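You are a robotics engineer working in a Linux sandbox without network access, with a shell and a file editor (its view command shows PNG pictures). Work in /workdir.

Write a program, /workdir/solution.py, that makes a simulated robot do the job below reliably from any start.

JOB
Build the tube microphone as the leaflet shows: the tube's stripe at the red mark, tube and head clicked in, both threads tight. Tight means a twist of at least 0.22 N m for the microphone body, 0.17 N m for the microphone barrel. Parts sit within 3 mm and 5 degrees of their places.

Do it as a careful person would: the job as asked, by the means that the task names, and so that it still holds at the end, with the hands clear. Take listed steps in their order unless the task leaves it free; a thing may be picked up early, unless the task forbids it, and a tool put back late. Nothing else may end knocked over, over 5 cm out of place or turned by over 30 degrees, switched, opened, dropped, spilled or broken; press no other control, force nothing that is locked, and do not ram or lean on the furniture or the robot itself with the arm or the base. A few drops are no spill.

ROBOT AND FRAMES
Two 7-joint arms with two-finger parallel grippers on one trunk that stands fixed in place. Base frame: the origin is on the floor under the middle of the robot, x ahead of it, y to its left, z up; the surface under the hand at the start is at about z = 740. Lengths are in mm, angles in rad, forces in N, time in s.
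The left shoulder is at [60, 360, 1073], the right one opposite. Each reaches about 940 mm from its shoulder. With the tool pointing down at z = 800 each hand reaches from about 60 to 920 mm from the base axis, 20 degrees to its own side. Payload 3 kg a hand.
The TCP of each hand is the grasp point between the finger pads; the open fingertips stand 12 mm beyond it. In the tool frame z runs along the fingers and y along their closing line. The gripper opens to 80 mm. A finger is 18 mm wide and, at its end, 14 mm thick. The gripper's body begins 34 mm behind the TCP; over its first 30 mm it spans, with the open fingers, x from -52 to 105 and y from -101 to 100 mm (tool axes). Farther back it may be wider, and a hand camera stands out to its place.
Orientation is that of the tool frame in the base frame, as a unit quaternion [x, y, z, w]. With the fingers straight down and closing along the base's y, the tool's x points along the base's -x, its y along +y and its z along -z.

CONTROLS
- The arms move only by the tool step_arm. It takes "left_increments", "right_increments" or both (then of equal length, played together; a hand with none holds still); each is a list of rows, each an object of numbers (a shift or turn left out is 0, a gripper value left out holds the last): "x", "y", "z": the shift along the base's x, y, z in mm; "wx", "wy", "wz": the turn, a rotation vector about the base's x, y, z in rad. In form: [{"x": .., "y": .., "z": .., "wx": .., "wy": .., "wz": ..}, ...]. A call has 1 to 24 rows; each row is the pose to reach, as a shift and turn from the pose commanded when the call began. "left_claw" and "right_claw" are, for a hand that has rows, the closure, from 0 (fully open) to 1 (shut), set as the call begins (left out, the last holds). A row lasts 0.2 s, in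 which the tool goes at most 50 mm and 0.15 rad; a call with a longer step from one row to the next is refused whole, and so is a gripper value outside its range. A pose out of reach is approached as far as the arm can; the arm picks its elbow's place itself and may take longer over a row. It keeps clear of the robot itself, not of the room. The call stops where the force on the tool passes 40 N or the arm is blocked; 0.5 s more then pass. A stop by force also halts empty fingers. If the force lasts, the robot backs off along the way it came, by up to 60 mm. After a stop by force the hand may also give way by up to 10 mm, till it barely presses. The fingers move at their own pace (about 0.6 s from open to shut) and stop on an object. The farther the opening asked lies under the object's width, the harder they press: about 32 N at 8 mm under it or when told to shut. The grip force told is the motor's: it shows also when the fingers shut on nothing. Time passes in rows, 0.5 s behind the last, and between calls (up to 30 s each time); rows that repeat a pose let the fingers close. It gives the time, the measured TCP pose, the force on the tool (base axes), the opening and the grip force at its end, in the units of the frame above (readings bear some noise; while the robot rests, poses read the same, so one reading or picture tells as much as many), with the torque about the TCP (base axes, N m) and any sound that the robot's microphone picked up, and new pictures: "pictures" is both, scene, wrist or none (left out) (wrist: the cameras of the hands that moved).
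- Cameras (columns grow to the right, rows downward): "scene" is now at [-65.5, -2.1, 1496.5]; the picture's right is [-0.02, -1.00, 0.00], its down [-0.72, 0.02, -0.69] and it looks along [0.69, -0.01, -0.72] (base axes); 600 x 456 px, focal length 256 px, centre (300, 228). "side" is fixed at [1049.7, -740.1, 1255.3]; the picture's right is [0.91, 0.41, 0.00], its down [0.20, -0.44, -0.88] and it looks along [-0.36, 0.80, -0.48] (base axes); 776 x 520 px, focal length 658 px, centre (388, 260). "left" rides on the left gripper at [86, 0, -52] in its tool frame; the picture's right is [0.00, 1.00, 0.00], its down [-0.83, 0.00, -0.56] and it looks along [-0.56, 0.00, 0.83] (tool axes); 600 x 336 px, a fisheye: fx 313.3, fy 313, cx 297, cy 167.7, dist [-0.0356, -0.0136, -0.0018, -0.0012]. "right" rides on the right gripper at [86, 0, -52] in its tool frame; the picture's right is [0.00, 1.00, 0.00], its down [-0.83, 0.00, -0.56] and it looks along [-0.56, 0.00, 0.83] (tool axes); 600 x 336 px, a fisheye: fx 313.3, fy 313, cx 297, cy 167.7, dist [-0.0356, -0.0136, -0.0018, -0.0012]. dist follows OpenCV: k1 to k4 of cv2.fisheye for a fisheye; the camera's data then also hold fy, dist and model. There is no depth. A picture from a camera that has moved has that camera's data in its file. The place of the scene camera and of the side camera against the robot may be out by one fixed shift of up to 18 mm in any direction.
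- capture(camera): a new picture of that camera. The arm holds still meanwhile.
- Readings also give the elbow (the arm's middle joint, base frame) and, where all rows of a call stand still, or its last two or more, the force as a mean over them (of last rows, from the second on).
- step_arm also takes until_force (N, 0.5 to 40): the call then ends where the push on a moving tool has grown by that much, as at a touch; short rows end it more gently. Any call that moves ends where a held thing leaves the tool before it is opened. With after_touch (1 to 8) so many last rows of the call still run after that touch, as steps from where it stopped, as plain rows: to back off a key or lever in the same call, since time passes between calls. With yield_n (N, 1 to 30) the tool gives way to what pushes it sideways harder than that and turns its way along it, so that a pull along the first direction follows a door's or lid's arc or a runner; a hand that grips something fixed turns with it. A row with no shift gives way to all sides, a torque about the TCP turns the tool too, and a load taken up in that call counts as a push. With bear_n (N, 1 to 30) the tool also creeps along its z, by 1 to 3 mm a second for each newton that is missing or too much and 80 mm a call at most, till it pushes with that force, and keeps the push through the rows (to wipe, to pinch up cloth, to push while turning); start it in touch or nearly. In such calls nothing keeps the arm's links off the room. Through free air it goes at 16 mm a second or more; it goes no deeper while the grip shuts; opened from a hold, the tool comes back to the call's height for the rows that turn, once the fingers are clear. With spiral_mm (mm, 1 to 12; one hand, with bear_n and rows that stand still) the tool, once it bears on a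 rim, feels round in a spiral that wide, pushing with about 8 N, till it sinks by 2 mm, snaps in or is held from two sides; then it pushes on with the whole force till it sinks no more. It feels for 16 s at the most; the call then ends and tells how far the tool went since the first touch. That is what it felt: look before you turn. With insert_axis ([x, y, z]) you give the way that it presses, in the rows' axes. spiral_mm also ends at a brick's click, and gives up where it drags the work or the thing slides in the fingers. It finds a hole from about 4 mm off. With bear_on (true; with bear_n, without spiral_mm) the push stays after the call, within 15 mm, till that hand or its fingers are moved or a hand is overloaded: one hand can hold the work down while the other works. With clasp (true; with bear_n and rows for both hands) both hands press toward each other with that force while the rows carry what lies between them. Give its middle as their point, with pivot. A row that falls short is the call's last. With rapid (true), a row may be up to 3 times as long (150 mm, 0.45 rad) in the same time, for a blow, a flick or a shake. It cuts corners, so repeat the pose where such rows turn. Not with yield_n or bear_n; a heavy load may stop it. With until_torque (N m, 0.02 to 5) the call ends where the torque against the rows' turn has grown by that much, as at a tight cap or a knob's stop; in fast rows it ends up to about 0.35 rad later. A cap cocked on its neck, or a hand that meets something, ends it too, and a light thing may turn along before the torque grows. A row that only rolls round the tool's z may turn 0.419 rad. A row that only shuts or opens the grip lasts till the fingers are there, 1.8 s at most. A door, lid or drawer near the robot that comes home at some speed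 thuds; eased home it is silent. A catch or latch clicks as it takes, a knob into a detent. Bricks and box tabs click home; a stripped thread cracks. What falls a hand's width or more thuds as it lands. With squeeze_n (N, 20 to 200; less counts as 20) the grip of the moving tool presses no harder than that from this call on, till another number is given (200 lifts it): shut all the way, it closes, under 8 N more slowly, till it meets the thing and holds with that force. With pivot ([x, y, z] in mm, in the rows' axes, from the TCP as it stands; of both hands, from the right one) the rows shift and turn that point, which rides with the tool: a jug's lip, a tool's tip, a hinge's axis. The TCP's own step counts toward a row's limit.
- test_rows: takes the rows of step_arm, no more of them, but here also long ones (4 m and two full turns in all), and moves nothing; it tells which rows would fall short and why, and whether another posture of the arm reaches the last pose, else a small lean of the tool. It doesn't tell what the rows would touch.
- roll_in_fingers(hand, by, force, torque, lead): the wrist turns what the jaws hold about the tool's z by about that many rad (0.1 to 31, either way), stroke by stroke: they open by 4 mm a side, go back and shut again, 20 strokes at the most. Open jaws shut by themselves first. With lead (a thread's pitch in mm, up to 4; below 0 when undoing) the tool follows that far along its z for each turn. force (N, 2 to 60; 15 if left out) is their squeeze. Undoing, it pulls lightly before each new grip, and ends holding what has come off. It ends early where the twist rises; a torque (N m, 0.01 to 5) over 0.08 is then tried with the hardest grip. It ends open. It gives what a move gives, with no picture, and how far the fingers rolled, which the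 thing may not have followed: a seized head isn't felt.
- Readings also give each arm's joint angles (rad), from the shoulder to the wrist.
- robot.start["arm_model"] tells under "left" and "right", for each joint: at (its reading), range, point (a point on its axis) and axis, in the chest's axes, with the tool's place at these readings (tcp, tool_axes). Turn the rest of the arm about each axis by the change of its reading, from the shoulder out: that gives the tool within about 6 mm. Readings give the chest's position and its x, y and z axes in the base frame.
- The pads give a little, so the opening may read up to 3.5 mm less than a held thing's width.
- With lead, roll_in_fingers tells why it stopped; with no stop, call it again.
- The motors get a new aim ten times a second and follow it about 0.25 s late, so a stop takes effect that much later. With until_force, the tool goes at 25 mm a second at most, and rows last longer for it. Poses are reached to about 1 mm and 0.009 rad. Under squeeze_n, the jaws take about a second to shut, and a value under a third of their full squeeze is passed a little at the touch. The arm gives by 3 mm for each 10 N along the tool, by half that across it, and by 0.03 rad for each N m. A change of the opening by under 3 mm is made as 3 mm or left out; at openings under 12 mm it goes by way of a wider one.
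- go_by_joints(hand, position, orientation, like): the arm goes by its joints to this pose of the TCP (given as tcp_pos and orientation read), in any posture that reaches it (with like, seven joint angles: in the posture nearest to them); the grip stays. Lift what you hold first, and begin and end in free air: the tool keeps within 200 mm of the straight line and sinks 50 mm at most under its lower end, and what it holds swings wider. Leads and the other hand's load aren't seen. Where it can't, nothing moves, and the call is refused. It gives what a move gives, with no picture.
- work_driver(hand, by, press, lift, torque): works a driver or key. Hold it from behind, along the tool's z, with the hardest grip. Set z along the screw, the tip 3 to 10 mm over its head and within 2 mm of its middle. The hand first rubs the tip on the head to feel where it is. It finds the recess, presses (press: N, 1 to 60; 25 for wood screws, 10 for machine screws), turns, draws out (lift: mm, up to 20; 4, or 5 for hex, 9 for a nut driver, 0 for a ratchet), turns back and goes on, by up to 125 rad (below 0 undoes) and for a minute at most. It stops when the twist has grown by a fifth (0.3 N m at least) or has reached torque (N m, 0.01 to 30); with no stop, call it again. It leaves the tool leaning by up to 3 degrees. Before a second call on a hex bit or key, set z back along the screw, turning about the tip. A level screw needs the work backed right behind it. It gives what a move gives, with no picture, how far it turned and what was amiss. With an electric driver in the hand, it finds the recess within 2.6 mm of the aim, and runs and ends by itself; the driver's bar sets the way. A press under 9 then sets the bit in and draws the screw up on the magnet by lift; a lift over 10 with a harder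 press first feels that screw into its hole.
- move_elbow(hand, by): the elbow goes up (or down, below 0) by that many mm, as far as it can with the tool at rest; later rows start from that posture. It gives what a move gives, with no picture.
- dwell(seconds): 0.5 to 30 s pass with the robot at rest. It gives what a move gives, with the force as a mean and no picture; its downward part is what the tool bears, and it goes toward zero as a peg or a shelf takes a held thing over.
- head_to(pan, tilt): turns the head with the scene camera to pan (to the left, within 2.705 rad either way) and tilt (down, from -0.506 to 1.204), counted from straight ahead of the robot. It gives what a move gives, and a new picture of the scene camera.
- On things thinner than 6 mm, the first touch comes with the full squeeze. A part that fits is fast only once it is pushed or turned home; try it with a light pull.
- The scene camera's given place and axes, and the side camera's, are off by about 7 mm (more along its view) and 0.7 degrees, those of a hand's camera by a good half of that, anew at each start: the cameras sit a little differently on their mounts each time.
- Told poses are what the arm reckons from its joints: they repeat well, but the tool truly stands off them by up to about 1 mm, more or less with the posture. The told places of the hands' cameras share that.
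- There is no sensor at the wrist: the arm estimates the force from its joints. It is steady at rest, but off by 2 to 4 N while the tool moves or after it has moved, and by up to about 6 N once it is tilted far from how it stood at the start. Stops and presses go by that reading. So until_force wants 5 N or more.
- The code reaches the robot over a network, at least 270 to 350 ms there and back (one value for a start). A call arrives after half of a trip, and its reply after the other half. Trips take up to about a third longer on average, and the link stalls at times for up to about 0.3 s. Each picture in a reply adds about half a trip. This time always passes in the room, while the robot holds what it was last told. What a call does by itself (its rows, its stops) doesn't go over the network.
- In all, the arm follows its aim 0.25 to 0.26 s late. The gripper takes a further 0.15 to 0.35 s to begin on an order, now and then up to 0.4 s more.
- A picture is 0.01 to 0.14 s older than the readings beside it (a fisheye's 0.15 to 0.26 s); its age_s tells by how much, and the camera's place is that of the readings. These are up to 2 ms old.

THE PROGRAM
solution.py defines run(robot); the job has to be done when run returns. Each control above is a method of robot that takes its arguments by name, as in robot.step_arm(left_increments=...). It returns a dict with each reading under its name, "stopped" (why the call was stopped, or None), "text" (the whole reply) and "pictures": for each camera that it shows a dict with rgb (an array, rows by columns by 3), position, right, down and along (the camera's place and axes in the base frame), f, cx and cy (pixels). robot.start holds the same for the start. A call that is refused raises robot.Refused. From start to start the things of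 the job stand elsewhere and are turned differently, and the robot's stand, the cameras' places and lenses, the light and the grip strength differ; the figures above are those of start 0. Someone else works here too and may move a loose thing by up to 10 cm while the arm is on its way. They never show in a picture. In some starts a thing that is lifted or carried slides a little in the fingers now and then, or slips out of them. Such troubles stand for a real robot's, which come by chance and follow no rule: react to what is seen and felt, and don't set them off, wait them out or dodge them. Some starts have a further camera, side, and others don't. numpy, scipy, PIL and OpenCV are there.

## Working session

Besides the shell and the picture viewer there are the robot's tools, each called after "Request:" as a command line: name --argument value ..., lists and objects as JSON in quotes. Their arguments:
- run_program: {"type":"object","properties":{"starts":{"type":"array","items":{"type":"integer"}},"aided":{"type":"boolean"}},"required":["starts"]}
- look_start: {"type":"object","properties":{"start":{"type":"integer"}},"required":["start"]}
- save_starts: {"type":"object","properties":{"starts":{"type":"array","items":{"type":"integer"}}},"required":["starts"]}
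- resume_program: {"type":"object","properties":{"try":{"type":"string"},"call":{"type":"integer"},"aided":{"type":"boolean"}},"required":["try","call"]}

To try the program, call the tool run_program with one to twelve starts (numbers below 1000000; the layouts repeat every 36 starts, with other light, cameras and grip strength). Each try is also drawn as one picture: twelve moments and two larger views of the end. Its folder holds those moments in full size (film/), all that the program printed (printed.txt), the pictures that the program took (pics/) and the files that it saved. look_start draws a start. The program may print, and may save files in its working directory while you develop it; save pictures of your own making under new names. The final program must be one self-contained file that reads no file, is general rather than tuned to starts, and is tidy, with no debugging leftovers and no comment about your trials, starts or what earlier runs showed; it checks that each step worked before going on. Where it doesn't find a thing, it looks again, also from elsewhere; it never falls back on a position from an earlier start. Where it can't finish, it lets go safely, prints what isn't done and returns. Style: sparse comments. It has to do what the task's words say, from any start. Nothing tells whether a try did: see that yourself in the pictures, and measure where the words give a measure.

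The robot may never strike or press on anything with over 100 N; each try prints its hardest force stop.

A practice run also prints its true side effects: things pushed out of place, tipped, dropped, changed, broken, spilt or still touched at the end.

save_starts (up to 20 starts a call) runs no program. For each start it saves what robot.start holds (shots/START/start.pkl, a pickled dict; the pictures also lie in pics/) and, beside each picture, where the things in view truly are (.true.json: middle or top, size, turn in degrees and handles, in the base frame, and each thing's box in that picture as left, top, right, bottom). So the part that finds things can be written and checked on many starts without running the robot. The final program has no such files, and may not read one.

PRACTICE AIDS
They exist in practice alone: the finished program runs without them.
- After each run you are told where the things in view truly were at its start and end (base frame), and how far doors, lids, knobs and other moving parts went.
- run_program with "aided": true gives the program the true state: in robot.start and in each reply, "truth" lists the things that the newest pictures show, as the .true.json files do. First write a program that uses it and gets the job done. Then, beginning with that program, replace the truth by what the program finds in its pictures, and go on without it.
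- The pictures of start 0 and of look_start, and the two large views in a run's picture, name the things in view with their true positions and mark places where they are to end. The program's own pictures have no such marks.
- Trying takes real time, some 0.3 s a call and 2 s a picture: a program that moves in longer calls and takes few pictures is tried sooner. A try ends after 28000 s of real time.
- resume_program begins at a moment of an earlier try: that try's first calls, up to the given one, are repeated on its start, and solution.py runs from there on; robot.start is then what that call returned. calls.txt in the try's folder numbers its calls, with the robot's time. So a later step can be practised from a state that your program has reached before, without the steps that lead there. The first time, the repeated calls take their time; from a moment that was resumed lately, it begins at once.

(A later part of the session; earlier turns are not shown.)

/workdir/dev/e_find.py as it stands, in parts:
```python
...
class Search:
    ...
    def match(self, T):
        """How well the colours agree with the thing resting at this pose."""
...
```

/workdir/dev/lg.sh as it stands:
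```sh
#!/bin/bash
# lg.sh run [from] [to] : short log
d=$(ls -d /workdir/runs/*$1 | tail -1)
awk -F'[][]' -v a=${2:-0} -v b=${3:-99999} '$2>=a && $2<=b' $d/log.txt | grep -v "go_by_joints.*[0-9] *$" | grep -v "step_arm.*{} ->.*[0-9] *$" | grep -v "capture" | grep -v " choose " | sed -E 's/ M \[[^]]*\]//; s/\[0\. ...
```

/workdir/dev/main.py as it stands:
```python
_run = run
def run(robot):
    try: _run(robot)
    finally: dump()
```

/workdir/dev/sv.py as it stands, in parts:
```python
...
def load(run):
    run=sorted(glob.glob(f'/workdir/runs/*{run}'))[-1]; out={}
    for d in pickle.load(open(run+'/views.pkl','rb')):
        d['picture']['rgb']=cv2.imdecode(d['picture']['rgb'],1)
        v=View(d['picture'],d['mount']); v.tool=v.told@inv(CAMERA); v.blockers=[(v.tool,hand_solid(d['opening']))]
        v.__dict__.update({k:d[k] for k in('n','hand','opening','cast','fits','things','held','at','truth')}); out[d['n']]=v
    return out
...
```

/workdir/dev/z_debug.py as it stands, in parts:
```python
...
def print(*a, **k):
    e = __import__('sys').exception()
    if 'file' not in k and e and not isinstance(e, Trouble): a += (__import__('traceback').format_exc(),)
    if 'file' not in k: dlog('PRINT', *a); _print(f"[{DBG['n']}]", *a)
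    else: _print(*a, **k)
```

Request:
run_program --starts '[277,279,280,283,285,286,268,276,284,232,240,248]' --aided true

```text
start 277: the program ran to its end; ended at 861 s after 373 calls; force stops 0; side effects: none; picture: runs/043_start277/film.png
truly, at the start (base frame, mm): microphone foot middle [492.0, 44.0, 762.0], turned -94.0 degrees; shock washer middle [771.0, 12.0, 747.0], turned -133.0 degrees; tube damper ring middle [725.0, -124.0, 746.0], turned -177.0 degrees; pop shield middle [760.0, -432.0, 852.0], turned -90.0 degrees; microphone body middle [650.0, 113.0, 764.0], turned -174.0 degrees; microphone tube middle [686.0, -250.0, 756.0], turned 146.0 degrees; microphone barrel middle [685.0, -34.0, 766.0], turned -88.0 degrees; capsule head middle [897.0, -313.0, 760.0], turned 160.0 degrees; leaflet middle [950.0, 37.0, 873.0], turned -95.0 degrees
truly, at the end (base frame, mm): microphone foot middle [491.0, 45.0, 762.0], turned -94.0 degrees; shock washer middle [493.0, 75.0, 766.0], turned 164.0 degrees; tube damper ring middle [494.0, 75.0, 844.0], turned -177.0 degrees; pop shield middle [488.0, -7.0, 871.0], turned -94.0 degrees; microphone body middle [493.0, 75.0, 797.0], turned -90.0 degrees; microphone tube middle [493.0, 75.0, 843.0], turned -90.0 degrees; microphone barrel middle [493.0, 75.0, 851.0], turned -90.0 degrees; capsule head middle [494.0, 75.0, 928.0], turned -173.0 degrees
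[372] The microphone is built.
[372] calls 372 real 1247

start 279: the program ran to its end; ended at 921 s after 382 calls; force stops 0; side effects: none; picture: runs/043_start279/film.png
truly, at the start (base frame, mm): microphone foot middle [419.0, 81.0, 762.0], turned -84.0 degrees; shock washer middle [674.0, 376.0, 747.0], turned -25.0 degrees; tube damper ring middle [542.0, -282.0, 746.0], turned 171.0 degrees; pop shield middle [660.0, -332.0, 852.0], turned -90.0 degrees; microphone body middle [444.0, 296.0, 764.0], turned -56.0 degrees; microphone tube middle [547.0, -174.0, 756.0], turned -63.0 degrees; microphone barrel middle [648.0, -62.0, 766.0], turned -163.0 degrees; capsule head middle [427.0, -175.0, 765.0], turned 13.0 degrees; leaflet middle [879.0, 74.0, 873.0], turned -90.0 degrees
truly, at the end (base frame, mm): microphone foot middle [418.0, 81.0, 762.0], turned -83.0 degrees; shock washer middle [414.0, 111.0, 766.0], turned -64.0 degrees; tube damper ring middle [414.0, 111.0, 844.0], turned -122.0 degrees; pop shield middle [424.0, 29.0, 871.0], turned -83.0 degrees; microphone body middle [414.0, 111.0, 797.0], turned 124.0 degrees; microphone tube middle [414.0, 111.0, 843.0], turned 125.0 degrees; microphone barrel middle [414.0, 111.0, 851.0], turned -85.0 degrees; capsule head middle [414.0, 111.0, 928.0], turned -34.0 degrees
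[382] The microphone is built.
[382] calls 382 real 1562

start 280: the program ran to its end; ended at 848 s after 365 calls; force stops 0; side effects: none; picture: runs/043_start280/film.png
truly, at the start (base frame, mm): microphone foot middle [642.0, -67.0, 762.0], turned 154.0 degrees; shock washer middle [833.0, 46.0, 747.0], turned -33.0 degrees; tube damper ring middle [534.0, 89.0, 746.0], turned -27.0 degrees; pop shield middle [590.0, 332.0, 852.0], turned 90.0 degrees; microphone body middle [580.0, -371.0, 764.0], turned -143.0 degrees; microphone tube middle [586.0, 92.0, 756.0], turned 52.0 degrees; microphone barrel middle [812.0, -112.0, 766.0], turned -63.0 degrees; capsule head middle [745.0, 232.0, 765.0], turned -89.0 degrees; leaflet middle [378.0, -72.0, 873.0], turned 88.0 degrees; drum head middle [440.0, -655.0, 809.0], turned -90.0 degrees
truly, at the end (base frame, mm): microphone foot middle [642.0, -68.0, 762.0], turned 153.0 degrees; shock washer middle [669.0, -81.0, 766.0], turned -45.0 degrees; tube damper ring middle [669.0, -81.0, 844.0], turned -27.0 degrees; pop shield middle [595.0, -44.0, 871.0], turned 154.0 degrees; microphone body middle [669.0, -81.0, 797.0], turned 89.0 degrees; microphone tube middle [669.0, -81.0, 843.0], turned 93.0 degrees; microphone barrel middle [669.0, -81.0, 851.0], turned -76.0 degrees; capsule head middle [669.0, -82.0, 929.0], turned 27.0 degrees; drum head middle [440.0, -655.0, 809.0], turned -90.0 degrees
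[209] Trouble with the ring: the ring doesn't sit in its place.
[365] The microphone is built.
[365] calls 365 real 1241

start 283: the program ran to its end; ended at 956 s after 392 calls; force stops 0; side effects: none; picture: runs/043_start283/film.png
truly, at the start (base frame, mm): microphone foot middle [572.0, 37.0, 762.0], turned -87.0 degrees; shock washer middle [733.0, -64.0, 747.0], turned 120.0 degrees; tube damper ring middle [730.0, 276.0, 746.0], turned 52.0 degrees; pop shield middle [590.0, 432.0, 852.0], turned 90.0 degrees; microphone body middle [731.0, 119.0, 764.0], turned 159.0 degrees; microphone tube middle [600.0, 203.0, 756.0], turned 61.0 degrees; microphone barrel middle [696.0, -321.0, 766.0], turned -93.0 degrees; capsule head middle [505.0, 242.0, 765.0], turned -149.0 degrees; leaflet middle [364.0, 38.0, 873.0], turned 93.0 degrees
truly, at the end (base frame, mm): microphone foot middle [572.0, 38.0, 762.0], turned -87.0 degrees; shock washer middle [570.0, 68.0, 766.0], turned 143.0 degrees; tube damper ring middle [571.0, 68.0, 844.0], turned 44.0 degrees; pop shield middle [574.0, -14.0, 871.0], turned 92.0 degrees; microphone body middle [570.0, 68.0, 797.0], turned -130.0 degrees; microphone tube middle [570.0, 68.0, 843.0], turned -130.0 degrees; microphone barrel middle [570.0, 68.0, 851.0], turned -85.0 degrees; capsule head middle [570.0, 68.0, 928.0], turned -154.0 degrees; drum head middle [440.0, -555.0, 809.0], turned -90.0 degrees
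[205] Trouble with the ring: the ring doesn't sit in its place.
[392] The microphone is built.
[392] calls 392 real 1413

start 285: the program ran to its end; ended at 946 s after 373 calls; force stops 0; side effects: none; picture: runs/043_start285/film.png
truly, at the start (base frame, mm): microphone foot middle [590.0, 37.0, 762.0], turned 172.0 degrees; shock washer middle [754.0, 9.0, 747.0], turned -47.0 degrees; tube damper ring middle [703.0, 198.0, 746.0], turned -163.0 degrees; pop shield middle [590.0, 482.0, 852.0], turned 90.0 degrees; microphone body middle [805.0, 122.0, 764.0], turned 43.0 degrees; microphone tube middle [642.0, 166.0, 756.0], turned -33.0 degrees; microphone barrel middle [612.0, -173.0, 766.0], turned 9.0 degrees; capsule head middle [652.0, 421.0, 765.0], turned -135.0 degrees; leaflet middle [374.0, 167.0, 873.0], turned 93.0 degrees
truly, at the end (base frame, mm): microphone foot middle [590.0, 37.0, 762.0], turned 172.0 degrees; shock washer middle [620.0, 33.0, 766.0], turned -69.0 degrees; tube damper ring middle [703.0, 198.0, 746.0], turned -163.0 degrees; pop shield middle [590.0, 482.0, 852.0], turned 90.0 degrees; microphone body middle [780.0, 100.0, 765.0], turned -132.0 degrees; microphone tube middle [642.0, 166.0, 756.0], turned -33.0 degrees; microphone barrel middle [612.0, -173.0, 766.0], turned 9.0 degrees; capsule head middle [652.0, 421.0, 765.0], turned -135.0 degrees; drum head middle [440.0, -505.0, 809.0], turned -90.0 degrees; drum shell middle [495.0, -790.0, 790.0], turned -90.0 degrees
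[69] Trouble with the body: the body has slipped out of the fingers.
[103] Trouble with the body: the body isn't where it was.
[157] Trouble with the body: the body isn't where it was.
[216] Trouble with the body: the body isn't where it was.
[248] Trouble with the body: the body isn't where it was.
[283] Trouble with the body: the body isn't where it was.
[329] Trouble with the body: the body isn't where it was.
[371] Trouble with the body: the body isn't where it was.
[371] Stopped: the body couldn't be put in place.
[373] Not fitted: body, tube, ring, barrel, head, shield.
[373] calls 373 real 1390

start 286: the program ran to its end; ended at 904 s after 393 calls; force stops 0; side effects: none; picture: runs/043_start286/film.png
truly, at the start (base frame, mm): microphone foot middle [692.0, -119.0, 762.0], turned -18.0 degrees; shock washer middle [533.0, -235.0, 747.0], turned 26.0 degrees; tube damper ring middle [584.0, 9.0, 746.0], turned 122.0 degrees; pop shield middle [710.0, -482.0, 852.0], turned -90.0 degrees; microphone body middle [431.0, -165.0, 764.0], turned -33.0 degrees; microphone tube middle [743.0, -324.0, 756.0], turned -177.0 degrees; microphone barrel middle [582.0, 129.0, 766.0], turned 67.0 degrees; capsule head middle [594.0, -351.0, 770.0], turned -112.0 degrees; drum head middle [860.0, 505.0, 809.0], turned 90.0 degrees
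truly, at the end (base frame, mm): microphone foot middle [691.0, -118.0, 762.0], turned -18.0 degrees; shock washer middle [662.0, -109.0, 766.0], turned 37.0 degrees; tube damper ring middle [663.0, -109.0, 844.0], turned 136.0 degrees; pop shield middle [741.0, -134.0, 871.0], turned -18.0 degrees; microphone body middle [663.0, -109.0, 797.0], turned 105.0 degrees; microphone tube middle [663.0, -109.0, 843.0], turned 107.0 degrees; microphone barrel middle [663.0, -109.0, 851.0], turned 60.0 degrees; capsule head middle [663.0, -109.0, 928.0], turned 104.0 degrees; leaflet middle [541.0, 790.0, 873.0], turned 90.0 degrees
[393] The microphone is built.
[393] calls 393 real 1601

start 268: the program ran to its end; ended at 1073 s after 482 calls; force stops 0; side effects: none; picture: runs/043_start268/film.png
truly, at the start (base frame, mm): microphone foot middle [789.0, -120.0, 762.0], turned 15.0 degrees; shock washer middle [816.0, 68.0, 747.0], turned 46.0 degrees; tube damper ring middle [759.0, 326.0, 746.0], turned 134.0 degrees; pop shield middle [590.0, 382.0, 852.0], turned 90.0 degrees; microphone body middle [613.0, -126.0, 764.0], turned 97.0 degrees; microphone tube middle [739.0, 202.0, 756.0], turned -174.0 degrees; microphone barrel middle [620.0, 53.0, 766.0], turned -67.0 degrees; capsule head middle [504.0, 190.0, 765.0], turned 168.0 degrees; leaflet middle [361.0, 30.0, 873.0], turned 90.0 degrees
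truly, at the end (base frame, mm): microphone foot middle [701.0, -94.0, 762.0], turned -71.0 degrees; shock washer middle [691.0, -66.0, 766.0], turned 35.0 degrees; tube damper ring middle [691.0, -66.0, 844.0], turned 64.0 degrees; pop shield middle [718.0, -144.0, 871.0], turned -71.0 degrees; microphone body middle [691.0, -66.0, 797.0], turned 169.0 degrees; microphone tube middle [691.0, -66.0, 843.0], turned 169.0 degrees; microphone barrel middle [691.0, -66.0, 851.0], turned -71.0 degrees; capsule head middle [691.0, -66.0, 928.0], turned -122.0 degrees; drum head middle [440.0, -605.0, 809.0], turned -90.0 degrees
[481] The microphone is built.
[481] calls 481 real 1577

start 276: the program ran to its end; ended at 1040 s after 441 calls; force stops 0; side effects: none; picture: runs/043_start276/film.png
truly, at the start (base frame, mm): microphone foot middle [792.0, -191.0, 762.0], turned 19.0 degrees; shock washer middle [825.0, -337.0, 747.0], turned -93.0 degrees; tube damper ring middle [845.0, -63.0, 746.0], turned -17.0 degrees; pop shield middle [640.0, 282.0, 852.0], turned 90.0 degrees; microphone body middle [618.0, -91.0, 764.0], turned -171.0 degrees; microphone tube middle [626.0, 43.0, 756.0], turned -70.0 degrees; microphone barrel middle [608.0, -335.0, 766.0], turned -39.0 degrees; capsule head middle [805.0, 47.0, 765.0], turned -112.0 degrees; leaflet middle [405.0, -92.0, 873.0], turned 91.0 degrees; drum head middle [490.0, -705.0, 809.0], turned -90.0 degrees
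truly, at the end (base frame, mm): microphone foot middle [629.0, -227.0, 762.0], turned 148.0 degrees; shock washer middle [654.0, -243.0, 766.0], turned -79.0 degrees; tube damper ring middle [654.0, -243.0, 844.0], turned -43.0 degrees; pop shield middle [585.0, -199.0, 871.0], turned 148.0 degrees; microphone body middle [654.0, -243.0, 797.0], turned -176.0 degrees; microphone tube middle [654.0, -243.0, 843.0], turned -176.0 degrees; microphone barrel middle [654.0, -243.0, 851.0], turned 50.0 degrees; capsule head middle [655.0, -243.0, 928.0], turned 27.0 degrees; drum head middle [490.0, -705.0, 809.0], turned -90.0 degrees
[441] The microphone is built.
[441] calls 441 real 1808

start 284: the program ran to its end; ended at 1101 s after 514 calls; force stops 1, the hardest at 40 N; side effects: none; picture: runs/043_start284/film.png
truly, at the start (base frame, mm): microphone foot middle [822.0, 116.0, 762.0], turned -20.0 degrees; shock washer middle [623.0, 52.0, 747.0], turned -152.0 degrees; tube damper ring middle [738.0, 233.0, 746.0], turned -93.0 degrees; pop shield middle [590.0, 332.0, 852.0], turned 90.0 degrees; microphone body middle [827.0, -134.0, 764.0], turned 40.0 degrees; microphone tube middle [435.0, 218.0, 756.0], turned 53.0 degrees; microphone barrel middle [733.0, -393.0, 766.0], turned 68.0 degrees; capsule head middle [641.0, 269.0, 765.0], turned 125.0 degrees; leaflet middle [434.0, -62.0, 873.0], turned 76.0 degrees
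truly, at the end (base frame, mm): microphone foot middle [743.0, 69.0, 762.0], turned -97.0 degrees; shock washer middle [748.0, 99.0, 766.0], turned 171.0 degrees; tube damper ring middle [747.0, 99.0, 844.0], turned -121.0 degrees; pop shield middle [737.0, 17.0, 871.0], turned 82.0 degrees; microphone body middle [747.0, 99.0, 797.0], turned 137.0 degrees; microphone tube middle [747.0, 99.0, 843.0], turned 136.0 degrees; microphone barrel middle [747.0, 99.0, 851.0], turned -74.0 degrees; capsule head middle [747.0, 99.0, 927.0], turned -48.0 degrees; drum head middle [440.0, -655.0, 809.0], turned -90.0 degrees
[192] Trouble with the tube: the tube has slipped out of the fingers.
[317] Trouble with the ring: the ring doesn't sit in its place.
[513] The microphone is built.
[513] calls 513 real 1482

start 232: the program ran to its end; ended at 1421 s after 585 calls; force stops 0; side effects: none; picture: runs/043_start232/film.png
truly, at the start (base frame, mm): microphone foot middle [789.0, -120.0, 762.0], turned 15.0 degrees; shock washer middle [816.0, 68.0, 747.0], turned 46.0 degrees; tube damper ring middle [759.0, 326.0, 746.0], turned 134.0 degrees; pop shield middle [590.0, 382.0, 852.0], turned 90.0 degrees; microphone body middle [613.0, -126.0, 764.0], turned 97.0 degrees; microphone tube middle [739.0, 202.0, 756.0], turned -174.0 degrees; microphone barrel middle [620.0, 53.0, 766.0], turned -67.0 degrees; capsule head middle [504.0, 190.0, 765.0], turned 168.0 degrees; leaflet middle [361.0, 30.0, 873.0], turned 90.0 degrees
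truly, at the end (base frame, mm): microphone foot middle [701.0, -95.0, 762.0], turned -71.0 degrees; shock washer middle [691.0, -67.0, 766.0], turned 35.0 degrees; tube damper ring middle [691.0, -67.0, 844.0], turned 96.0 degrees; pop shield middle [590.0, 382.0, 852.0], turned 90.0 degrees; microphone body middle [691.0, -67.0, 797.0], turned -173.0 degrees; microphone tube middle [691.0, -67.0, 843.0], turned -174.0 degrees; microphone barrel middle [620.0, 90.0, 792.0], turned 131.0 degrees; capsule head middle [504.0, 190.0, 765.0], turned 168.0 degrees; drum head middle [440.0, -605.0, 809.0], turned -90.0 degrees
[298] Trouble with the barrel: the right arm fell short.
[318] Trouble with the barrel: the right arm fell short.
[327] Trouble with the barrel: the barrel isn't where it was.
[411] Trouble with the barrel: no hand can take the barrel.
[443] Trouble with the barrel: no hand can take the barrel.
[473] Trouble with the barrel: no hand can take the barrel.
[528] Trouble with the barrel: no hand can take the barrel.
[580] Trouble with the barrel: no hand can take the barrel.
[580] Stopped: the barrel couldn't be put in place.
[584] Not fitted: barrel, head, shield.
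[584] calls 584 real 1847

start 240: the program ran to its end; ended at 1413 s after 624 calls; force stops 0; side effects: none; picture: runs/043_start240/film.png
truly, at the start (base frame, mm): microphone foot middle [792.0, -191.0, 762.0], turned 19.0 degrees; shock washer middle [825.0, -336.0, 747.0], turned -93.0 degrees; tube damper ring middle [845.0, -63.0, 746.0], turned -17.0 degrees; pop shield middle [640.0, 282.0, 852.0], turned 90.0 degrees; microphone body middle [618.0, -91.0, 764.0], turned -171.0 degrees; microphone tube middle [626.0, 43.0, 756.0], turned -70.0 degrees; microphone barrel middle [608.0, -335.0, 766.0], turned -39.0 degrees; capsule head middle [805.0, 47.0, 765.0], turned -112.0 degrees; leaflet middle [405.0, -92.0, 873.0], turned 91.0 degrees; drum head middle [490.0, -705.0, 809.0], turned -90.0 degrees
truly, at the end (base frame, mm): microphone foot middle [719.0, 22.0, 762.0], turned 94.0 degrees; shock washer middle [721.0, -8.0, 766.0], turned -73.0 degrees; tube damper ring middle [721.0, -8.0, 844.0], turned -26.0 degrees; pop shield middle [715.0, 74.0, 871.0], turned 94.0 degrees; microphone body middle [721.0, -8.0, 797.0], turned 33.0 degrees; microphone tube middle [722.0, -8.0, 843.0], turned 33.0 degrees; microphone barrel middle [721.0, -8.0, 851.0], turned -72.0 degrees; capsule head middle [721.0, -8.0, 928.0], turned -24.0 degrees; drum head middle [490.0, -705.0, 809.0], turned -90.0 degrees
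[227] Trouble with the tube: the tube has swung in the fingers.
[237] Trouble with the tube: the tube has swung in the fingers.
[364] Trouble with the ring: the ring doesn't sit in its place.
[407] Trouble with the ring: the ring doesn't sit in its place.
[624] The microphone is built.
[624] calls 624 real 2406

start 248: the program ran to its end; ended at 1207 s after 554 calls; force stops 0; side effects: none; picture: runs/043_start248/film.png
truly, at the start (base frame, mm): microphone foot middle [822.0, 116.0, 762.0], turned -20.0 degrees; shock washer middle [623.0, 52.0, 747.0], turned -152.0 degrees; tube damper ring middle [738.0, 233.0, 746.0], turned -93.0 degrees; pop shield middle [590.0, 332.0, 852.0], turned 90.0 degrees; microphone body middle [827.0, -134.0, 764.0], turned 40.0 degrees; microphone tube middle [435.0, 218.0, 756.0], turned 53.0 degrees; microphone barrel middle [733.0, -393.0, 766.0], turned 68.0 degrees; capsule head middle [641.0, 269.0, 765.0], turned 125.0 degrees; leaflet middle [434.0, -62.0, 873.0], turned 76.0 degrees
truly, at the end (base frame, mm): microphone foot middle [732.0, 1.0, 762.0], turned -107.0 degrees; shock washer middle [740.0, 30.0, 766.0], turned -34.0 degrees; tube damper ring middle [741.0, 30.0, 844.0], turned -133.0 degrees; pop shield middle [716.0, -48.0, 871.0], turned 73.0 degrees; microphone body middle [741.0, 30.0, 797.0], turned -131.0 degrees; microphone tube middle [741.0, 30.0, 843.0], turned -129.0 degrees; microphone barrel middle [741.0, 30.0, 851.0], turned -86.0 degrees; capsule head middle [741.0, 30.0, 928.0], turned -20.0 degrees; drum head middle [440.0, -655.0, 809.0], turned -90.0 degrees
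[75] Trouble with the washer: the foot isn't where it was.
[240] Trouble with the tube: the tube has swung in the fingers.
[252] Trouble with the tube: the tube has swung in the fingers.
[262] Trouble with the tube: the tube has swung in the fingers.
[554] The microphone is built.
[554] calls 554 real 1656
```

```bash
cd /workdir/dev; W=200 ./lg.sh 043_start285 58 220 | grep -v "best [^b]\|best barrel"| head -60; python3 - <<'E'
import pickle
v=pickle.load(open('/workdir/runs/043_start285/views.pkl','rb'))
print([d['truth'].get('microphone body') for d in v if d['n']==103]); print([d['n'] for d in v][:60])
E
```

```text
[59] spot body True [804.14 122.2 740. ] hd -1 tilt 0
[62] spot body True [804.16 122.6 740. ] hd -1 tilt 0
[66] t142 step_arm left [ -0. 0. -25. 0. 0. 0.] {'until_force': 12} -> [805.4 122.8 759.2] F [ 0.8 1. -0.3] w 68.4 0.0 
[67] t144 step_arm left {'left_claw': 0.5} -> [805.2 122.6 760. ] F [-0.6 2.4 0. ] w 51.6 38.6 
[69] t147 go_by_joints left {} -> [805.9 124.5 837.5] F [ 0.5 0.2 -0.5] w 40.2 0.1 stopped (left hand): the held thing left the tool; 
[69] PRINT Trouble with the body: the body has slipped out of the fingers.
[93] best body q 0.35 [792.41 114.66 766.19] hd -132 tilt 91
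[99] spot tube True [641.56 187.86 756.99] hd -94 tilt 96
[100] t233 step_arm left {'left_claw': 0.3} -> [641.2 172.3 865.9] F [ 1.6 0.3 -0.8] w 56.4 0.0 
[103] best body q 0.23 [777.8 103.84 788. ] hd -123 tilt 180
[103] best body q 0.22 [777.83 103.94 788. ] hd -163 tilt 180
[103] spot body False [792.41 114.66 766.19] hd -132 tilt 91
[103] PRINT Trouble with the body: the body isn't where it was.
[140] best body q 0.31 [791.29 113.73 766.22] hd -130 tilt 90
[145] spot tube True [642.39 187.69 756.93] hd -93 tilt 96
[148] t354 step_arm right {'right_claw': 0.3} -> [ 399.9 -520.2 1130.1] F [ 1.2 -1.1 -0.8] w 56.1 0.1 
[151] best body q 0.25 [778.57 102.42 788. ] hd 89 tilt 180
[151] best body q 0.25 [778.28 102.68 788. ] hd -126 tilt 180
[151] spot body True [778.57 102.42 788. ] hd 89 tilt 180
[154] t373 step_arm left {'left_claw': 0.15} -> [ 399.9 520. 1129.8] F [ 0.2 -0.9 -0.5] w 68.4 0.1 
[157] best body q 0.19 [784.34 112.07 788. ] hd 111 tilt 180
[157] best body q 0.15 [777.06 129.56 788. ] hd 87 tilt 180
[157] spot body False [778.57 102.42 788. ] hd 89 tilt 180
[157] PRINT Trouble with the body: the body isn't where it was.
[206] best body q 0.33 [794.84 113.28 765.9 ] hd -136 tilt 90
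[211] spot tube True [643.56 187.58 756.8 ] hd -96 tilt 96
[216] best body q 0.25 [778.43 100.46 788. ] hd -152 tilt 180
[216] best body q 0.23 [778.31 100.53 788. ] hd -144 tilt 180
[216] spot body False [794.84 113.28 765.9 ] hd -136 tilt 90
[216] PRINT Trouble with the body: the body isn't where it was.
[{'name': 'microphone body', 'centre': [780.0, 100.0, 765.0], 'size': [52.0, 52.0, 48.0], 'yaw': -132.0, 'tilt': 110, 'foot_top_z': [733.0, 798.0]}]
[5, 8, 11, 13, 17, 19, 22, 24, 29, 33, 36, 45, 47, 49, 56, 59, 62, 73, 75, 78, 80, 85, 88, 91, 93, 99, 103, 106, 109, 113, 115, 124, 132, 136, 140, 145, 151, 157, 161, 163, 166, 169, 174, 176, 179, 181, 185, 188, 191, 193, 198, 201, 204, 206, 211, 216, 221, 223, 226, 229]
```

```bash
cd /workdir/dev; python3 sv.py r043_start285 c3 n s0.8 78 80 103 151 157 216
```

```text
(no output)
```

View /tmp/a.png

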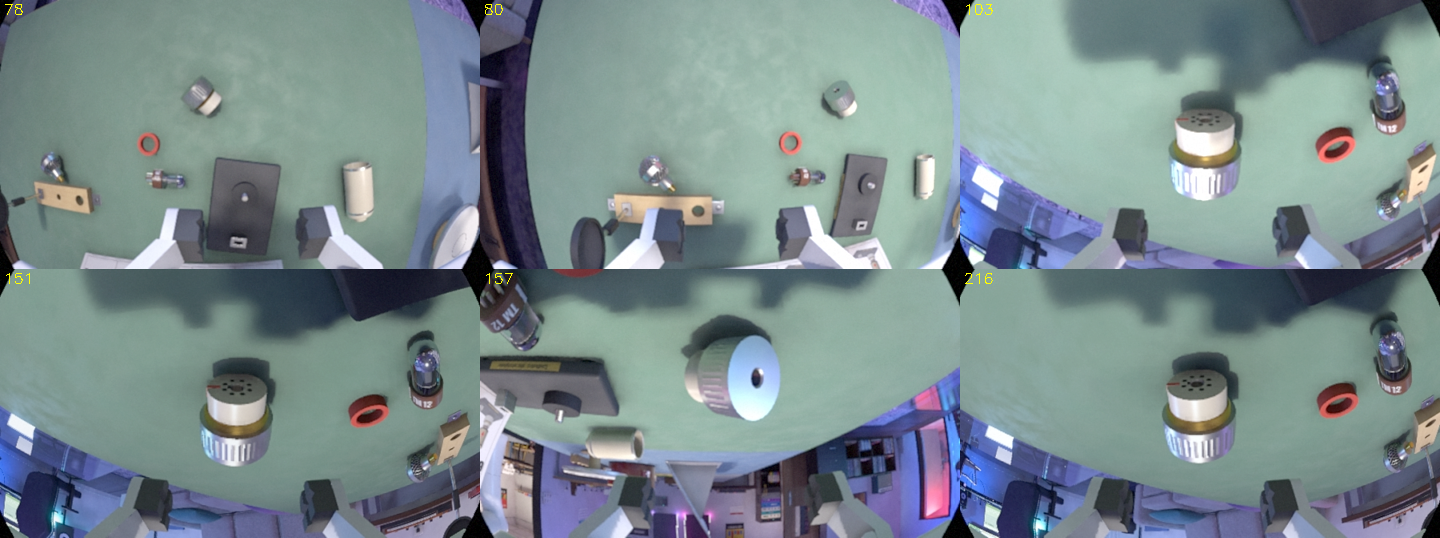

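```bash
cd /workdir/runs; for f in 03[3-8]*/log.txt 04[013]_*/log.txt; do python3 - $f <<'E'
import sys,re
L=open(sys.argv[1]).read().split('\n'); grip=None; last=None
for i,l in enumerate(L):
    m=re.match(r'\[(\d+)\] t(\d+) (\w+) (\w+).*-> (\[[^]]*\]).* w ([\d.]+) ([\d.-]+)',l)
    if m:
        if '_claw' in l and float(m[7])>10: grip=(int(m[2]),m[5])
        last=m
    if 'PRINT' in l and 'slipped' in l: print(sys.argv[1][:12],l[:60].split('PRINT')[0],l.split()[5],'dt',int(last[2])-grip[0],'gripped',re.sub(' +',' ',grip[1]),'at',re.sub(' +',' ',last[5]),last[3])
E
done; ls -d 03[3-8]* 04[013]_* | wc -l
```

```text
033_start153 [46]  slipped dt 7 gripped [771. -47. 773.7] at [658.5 32.4 791.1] step_arm
033_start153 [79]  slipped dt 6 gripped [772.8 -49.7 773.3] at [635.2 46. 791.1] step_arm
034_start153 [41]  slipped dt 2 gripped [764.8 30.6 772.7] at [703.6 26.1 772.8] step_arm
038_start192 [64]  body: dt 1 gripped [357.6 128.2 759.4] at [357.8 127.8 784.2] step_arm
038_start192 [340]  head: dt 6 gripped [ 605.9 -268.6 765.8] at [ 588.2 -268.3 833.8] go_by_joints
038_start192 [407]  head: dt 17 gripped [690.2 99.6 856.9] at [665. 94.1 860.7] go_by_joints
038_start204 [81]  washer: dt 5 gripped [ 824.9 -336.1 753.3] at [ 771.1 -186.9 828.6] go_by_joints
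038_start206 [364]  head: dt 1 gripped [ 608.6 -121.5 764.7] at [ 608.9 -121.1 789.2] step_arm
040_start220 [355]  head: dt 20 gripped [ 571. -198.5 860.3] at [667.9 -61.1 826.8] go_by_joints
040_start220 [395]  head: dt 4 gripped [ 586.7 -211.1 756.3] at [ 586.1 -212.7 831.2] go_by_joints
040_start220 [442]  head: dt 5 gripped [ 701. -144. 756.2] at [ 703.2 -143.3 833.8] go_by_joints
040_start220 [538]  head: dt 7 gripped [570.2 -99.7 859. ] at [ 569.4 -100.4 859.5] go_by_joints
040_start225 [115]  body: dt 4 gripped [543.2 -40.8 760.2] at [543.2 -41.4 833.4] go_by_joints
040_start246 [176]  body: dt 2 gripped [533.3 93.7 760.3] at [533.4 93.6 785.1] step_arm
041_start259 [363]  head: dt 52 gripped [630. 161. 757.] at [689.7 172.5 839.6] go_by_joints
041_start259 [461]  shield: dt 4 gripped [590.4 432.4 954.4] at [ 589.5 432. 1030.5] go_by_joints
043_start284 [192]  tube: dt 2 gripped [ 654.5 -140.6 755.7] at [ 654.4 -141.2 781.7] step_arm
043_start285 [69]  body: dt 3 gripped [805.2 122.6 760. ] at [805.9 124.5 837.5] go_by_joints
53
```

```bash
cd /workdir/dev; W=220 ./lg.sh 043_start232 268 420 | grep -v "best [^b]\|best body\|   fit"| head -60
```

```text
[270] t664 step_arm left [ -0.05 0.1 -25. 0. 0. 0. ] {'until_force': 12} -> [601.3 113.1 767.3] F [-1.6 -0.6 0.2] w 68.5 0.0 
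[271] t666 step_arm left {'left_claw': 0.5} -> [601.2 113.2 766.9] F [-1.7 -0.3 0.2] w 51.5 28.7 
[275] fit barrel check_load 0.36 at [715.95 248.82 805.32] moved [ 0.79 -0.16 0.18] [-0. 0. -0.]
[275] check_load left barrel at [-0.18 0.16 26.79] z [-1. 0. 0.] TRUE barrel [704.0, 224.0, 830.0] yaw 77.0 tilt 135 z [772.0, 889.0]
[278] fit barrel held_in 0.59 at [714.92 244.97 804.59] moved [-2.23 0.93 3.25] [ 0. 0.03 -0. ]
[278] fit barrel held_in 0.16 at [705.88 227.66 795.53] moved [2.8 1.25 1. ] [ 0. -1.09 -0. ]
[278] fit barrel held_in 0.12 at [710.99 231.27 798.57] moved [ 0.41 4.02 -1.82] [ 0. 0.73 -0. ]
[278] fit barrel held_in 0.15 at [712.94 238.12 798.94] moved [ 1.61 2.46 -2.92] [-0. 4.36 0. ]
[278] fit barrel held_in 0.28 at [715.11 245.14 800.41] moved [ 3.08 1.02 -4.37] [ 0. 8.28 -0. ]
[278] fit barrel held_in 0.31 at [715.11 245.21 801.58] moved [ 0.68 0.98 -0.14] [-0. -0.19 0. ]
[278] fit barrel held_in 0.59 at [714.92 244.97 804.59] moved [-2.23 0.93 3.25] [ 0. 0.03 -0. ]
[278] fit barrel held_in 0.52 at [715.35 246.15 804.68] moved [-0.92 0.75 7.64] [ -0. -10.16 -0. ]
[278] fit barrel held_in 0.12 at [719.13 253.3 814. ] moved [-0.21 0.66 0.45] [ 0. -4.07 0. ]
[278] fit barrel held_in 0.27 at [719.7 255.63 819.45] moved [ 0.11 0.06 -0.34] [-0. -0.02 -0. ]
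[278] fit barrel held_in 0.19 at [717.69 257.27 821.52] moved [ 2.41 -2.49 1.97] [ 0. -1.76 0. ]
[278] fit barrel held_in 0.17 at [717.83 257.36 829.27] moved [ 1.21 -2.41 -0.27] [-0. -8.33 0. ]
[278] fit barrel held_in 0.59 at [714.92 244.97 804.59] moved [-2.23 0.93 3.25] [ 0. 0.03 -0. ]
[280] fit barrel held_in 0.56 at [715.04 245.19 804.17] moved [-1.76 0.93 3.38] [-0. -0.14 -0. ]
[280] fit barrel held_in 0.22 at [704.9 226.22 797.03] moved [0.51 1.08 1.16] [ 0. -2.27 -0. ]
[280] fit barrel held_in 0.20 at [710.76 228.54 797.65] moved [-0.71 5.12 0.61] [ 0. -0.55 0. ]
[280] fit barrel held_in 0.12 at [712.68 237.82 796.04] moved [ 3.37 2.37 -0.59] [0. 0.17 0. ]
[280] fit barrel held_in 0.28 at [715.56 245.06 799.75] moved [ 3.64 1.45 -4. ] [ 0. 7.92 -0. ]
[280] fit barrel held_in 0.30 at [716.19 247.23 801.34] moved [ 2.47 0.97 -1.59] [-0. 4.93 0. ]
[280] fit barrel held_in 0.56 at [715.04 245.19 804.17] moved [-1.76 0.93 3.38] [-0. -0.14 -0. ]
[280] fit barrel held_in 0.40 at [716.16 247.7 804.13] moved [0.71 0.71 6.8 ] [-0. -7.75 -0. ]
[280] fit barrel held_in 0.10 at [719.6 253.67 813.81] moved [0.31 0.9 0.2 ] [ 0. -3.33 0. ]
[280] fit barrel held_in 0.14 at [721.03 255.99 819.63] moved [ 0.66 1.05 -1.14] [-0. -3.43 -0. ]
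[280] fit barrel held_in 0.11 at [718.37 255.89 824.17] moved [-0.08 -1.24 0.71] [-0. -8.01 0. ]
[280] fit barrel held_in 0.10 at [719.53 255.99 830.06] moved [ 0.38 -0.26 -0.55] [-0. -5.56 -0. ]
[280] fit barrel held_in 0.56 at [715.04 245.19 804.17] moved [-1.76 0.93 3.38] [-0. -0.14 -0. ]
[283] t691 step_arm right [ 8.46 15.52 -17.68 0. 0. 0. ] {'until_force': 12} -> [688.9 198. 858.4] F [ 1.7 -0.8 -1.5] w 68.5 0.1 
[284] t693 step_arm right {'right_claw': 0.5} -> [689. 197.9 858.3] F [ 1.6 -1. -1.8] w 52.1 28.1 
[285] t695 step_arm left {'left_claw': 0.0} -> [706.9 231.1 824.3] F [0.4 3.3 0.1] w 80.0 0.0 
[286] hand_over left 
[287] fit barrel check_load 0.64 at [714.64 244.81 804.02] moved [-0.03 -0.08 -0.08] [ 0. -0. -0.]
[287] check_load right barrel at [ 0.03 -0.08 75.92] z [ 0. 0. -1.] TRUE barrel [703.0, 224.0, 829.0] yaw 77.0 tilt 135 z [771.0, 888.0]
[289] fit barrel held_in 0.45 at [714.04 247.85 803.59] moved [1.6 2.21 1.9 ] [-0. 0.59 0. ]
[289] fit barrel held_in 0.30 at [760.92 192.98 828.67] moved [-1.95 0.92 0.88] [-0. 0.45 -0. ]
[289] fit barrel held_in 0.28 at [754.85 199.05 828.46] moved [-3.14 2.57 -9.14] [-0. -6.84 -0. ]
[289] fit barrel held_in 0.24 at [744.02 215.95 816.54] moved [ 2.87 1.23 -3.64] [-0. -0.66 -0. ]
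[289] fit barrel held_in 0.23 at [736.73 226.35 810.32] moved [ 0.96 0.98 -2.52] [ 0. -0.62 0. ]
[289] fit barrel held_in 0.17 at [723.63 237.96 805.49] moved [ 3.54 0.52 -0.81] [-0. 1.48 -0. ]
[289] fit barrel held_in 0.45 at [714.04 247.85 803.59] moved [1.6 2.21 1.9 ] [-0. 0.59 0. ]
[289] fit barrel held_in 0.37 at [713.48 247.36 803.75] moved [-13.22 1.83 2.81] [ 0. -10.55 -0. ]
[289] fit barrel held_in 0.21 at [683.26 254.79 811.11] moved [ 2.38 1.57 -3.53] [-0. 1.77 0. ]
[289] fit barrel held_in 0.20 at [668.83 256.4 819.06] moved [ 2.51 3.34 -5.79] [-0. 2.99 0. ]
[289] fit barrel held_in 0.24 at [662.81 252.83 821.33] moved [-5.49 0.67 -1.86] [-0. -2.69 0. ]
[289] fit barrel held_in 0.20 at [653.31 249.17 826.01] moved [-8.31 -1.52 1.22] [ 0. -2.33 0. ]
[289] fit barrel held_in 0.45 at [714.04 247.85 803.59] moved [1.6 2.21 1.9 ] [-0. 0.59 0. ]
[295] fit barrel check_load 0.69 at [692.23 -63.32 908.93] moved [-0.53 -0.09 0.54] [ 0. -0. -0.]
[295] check_load right barrel at [ 0.57 -0.17 76.45] z [-0.01 0. -1. ] TRUE barrel [692.0, -63.0, 944.0] yaw 78.0 tilt 179 z [892.0, 996.0]
[295] fit group <lambda> 0.61 at [701.4 -96.73 739.85] moved [ 3.24 -1.68 -0.15] [ 0. -0. -0.31]
[295] sight_work [701.4 -96.73 739.85] hd -71 tilt 0 TRUE foot [701.0, -95.0, 762.0] yaw -71.0 tilt 0 z [740.0, 785.0]
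[298] PRINT Trouble with the barrel: the right arm fell short.
[302] t729 step_arm left {'left_claw': 0.15} -> [ 400.6 519.7 1129.8] F [-0.1 0.4 -0.1] w 67.9 0.1 
[303] fit barrel check_load 0.64 at [714.85 245.67 806.3 ] moved [ 0.5 0.02 -0.48] [ 0. 0. -0.]
[303] check_load right barrel at [ 0.07 -0.15 75.97] z [-0.01 0. -1. ] TRUE barrel [704.0, 225.0, 831.0] yaw 77.0 tilt 135 z [773.0, 890.0]
[308] fit barrel held_in 0.50 at [716.2 248.15 806.67] moved [-0.61 -1.77 1.74] [-0. -0.1 0. ]
[308] fit barrel held_in 0.33 at [649.98 251.54 836.61] moved [ 3.89 -2.41 -5.44] [ 0. -2.23 0. ]
[308] fit barrel held_in 0.25 at [663.63 255.84 825.83] moved [ 4.26 -2.08 -2.31] [-0. 1.31 0. ]
```

```bash
cd /workdir/dev; ls; wc -l [a-z]_*.py main.py; cat build.sh
```

```text
ED.py
T1.py
Tcol.py
Tcolour.py
Tcp.py
Tdbg.py
Tf4.py
Tfind.py
Tload.py
Tmoved.py
Tput.py
Tq.py
Tr.py
Tring.py
Tring2.py
Tsh.py
Tslide.py
Tstand.py
Tstuck.py
Tsurvey.py
Tsw2.py
Tswing.py
Ttop.py
Ttube.py
Tyaw.py
Tyaw2.py
a_head.py
all.sh
b_solids.py
base0.py
build.sh
c_fit.py
d_parts.py
dv.py
e_find.py
ev.py
f_arm.py
g_rig.py
h_scout.py
headings.pkl
i_hands.py
j_site.py
k_build.py
kin0.py
lg.sh
main.py
main_a.py
main_b.py
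main_close.py
main_full.py
main_r.py
main_survey.py
main_x.py
mock.py
mont.py
mounts.pkl
off.py
old
old2
old3
resume.sh
sv.py
top.py
truth.py
z_debug.py
    98 a_head.py
   162 b_solids.py
   175 c_fit.py
    67 d_parts.py
   170 e_find.py
   117 f_arm.py
   226 g_rig.py
   149 h_scout.py
   330 i_hands.py
   151 j_site.py
   328 k_build.py
   106 z_debug.py
     4 main.py
  2083 total
#!/bin/bash
# usage: build.sh main.py   (with debug layer);  build.sh  (final)
cd /workdir
if [ -n "$1" ]; then cat dev/[a-y]_*.py dev/z_debug.py "$@" > solution.py; else cat dev/[a-y]_*.py > solution.py; fi
python3 -m py_compile solution.py
```

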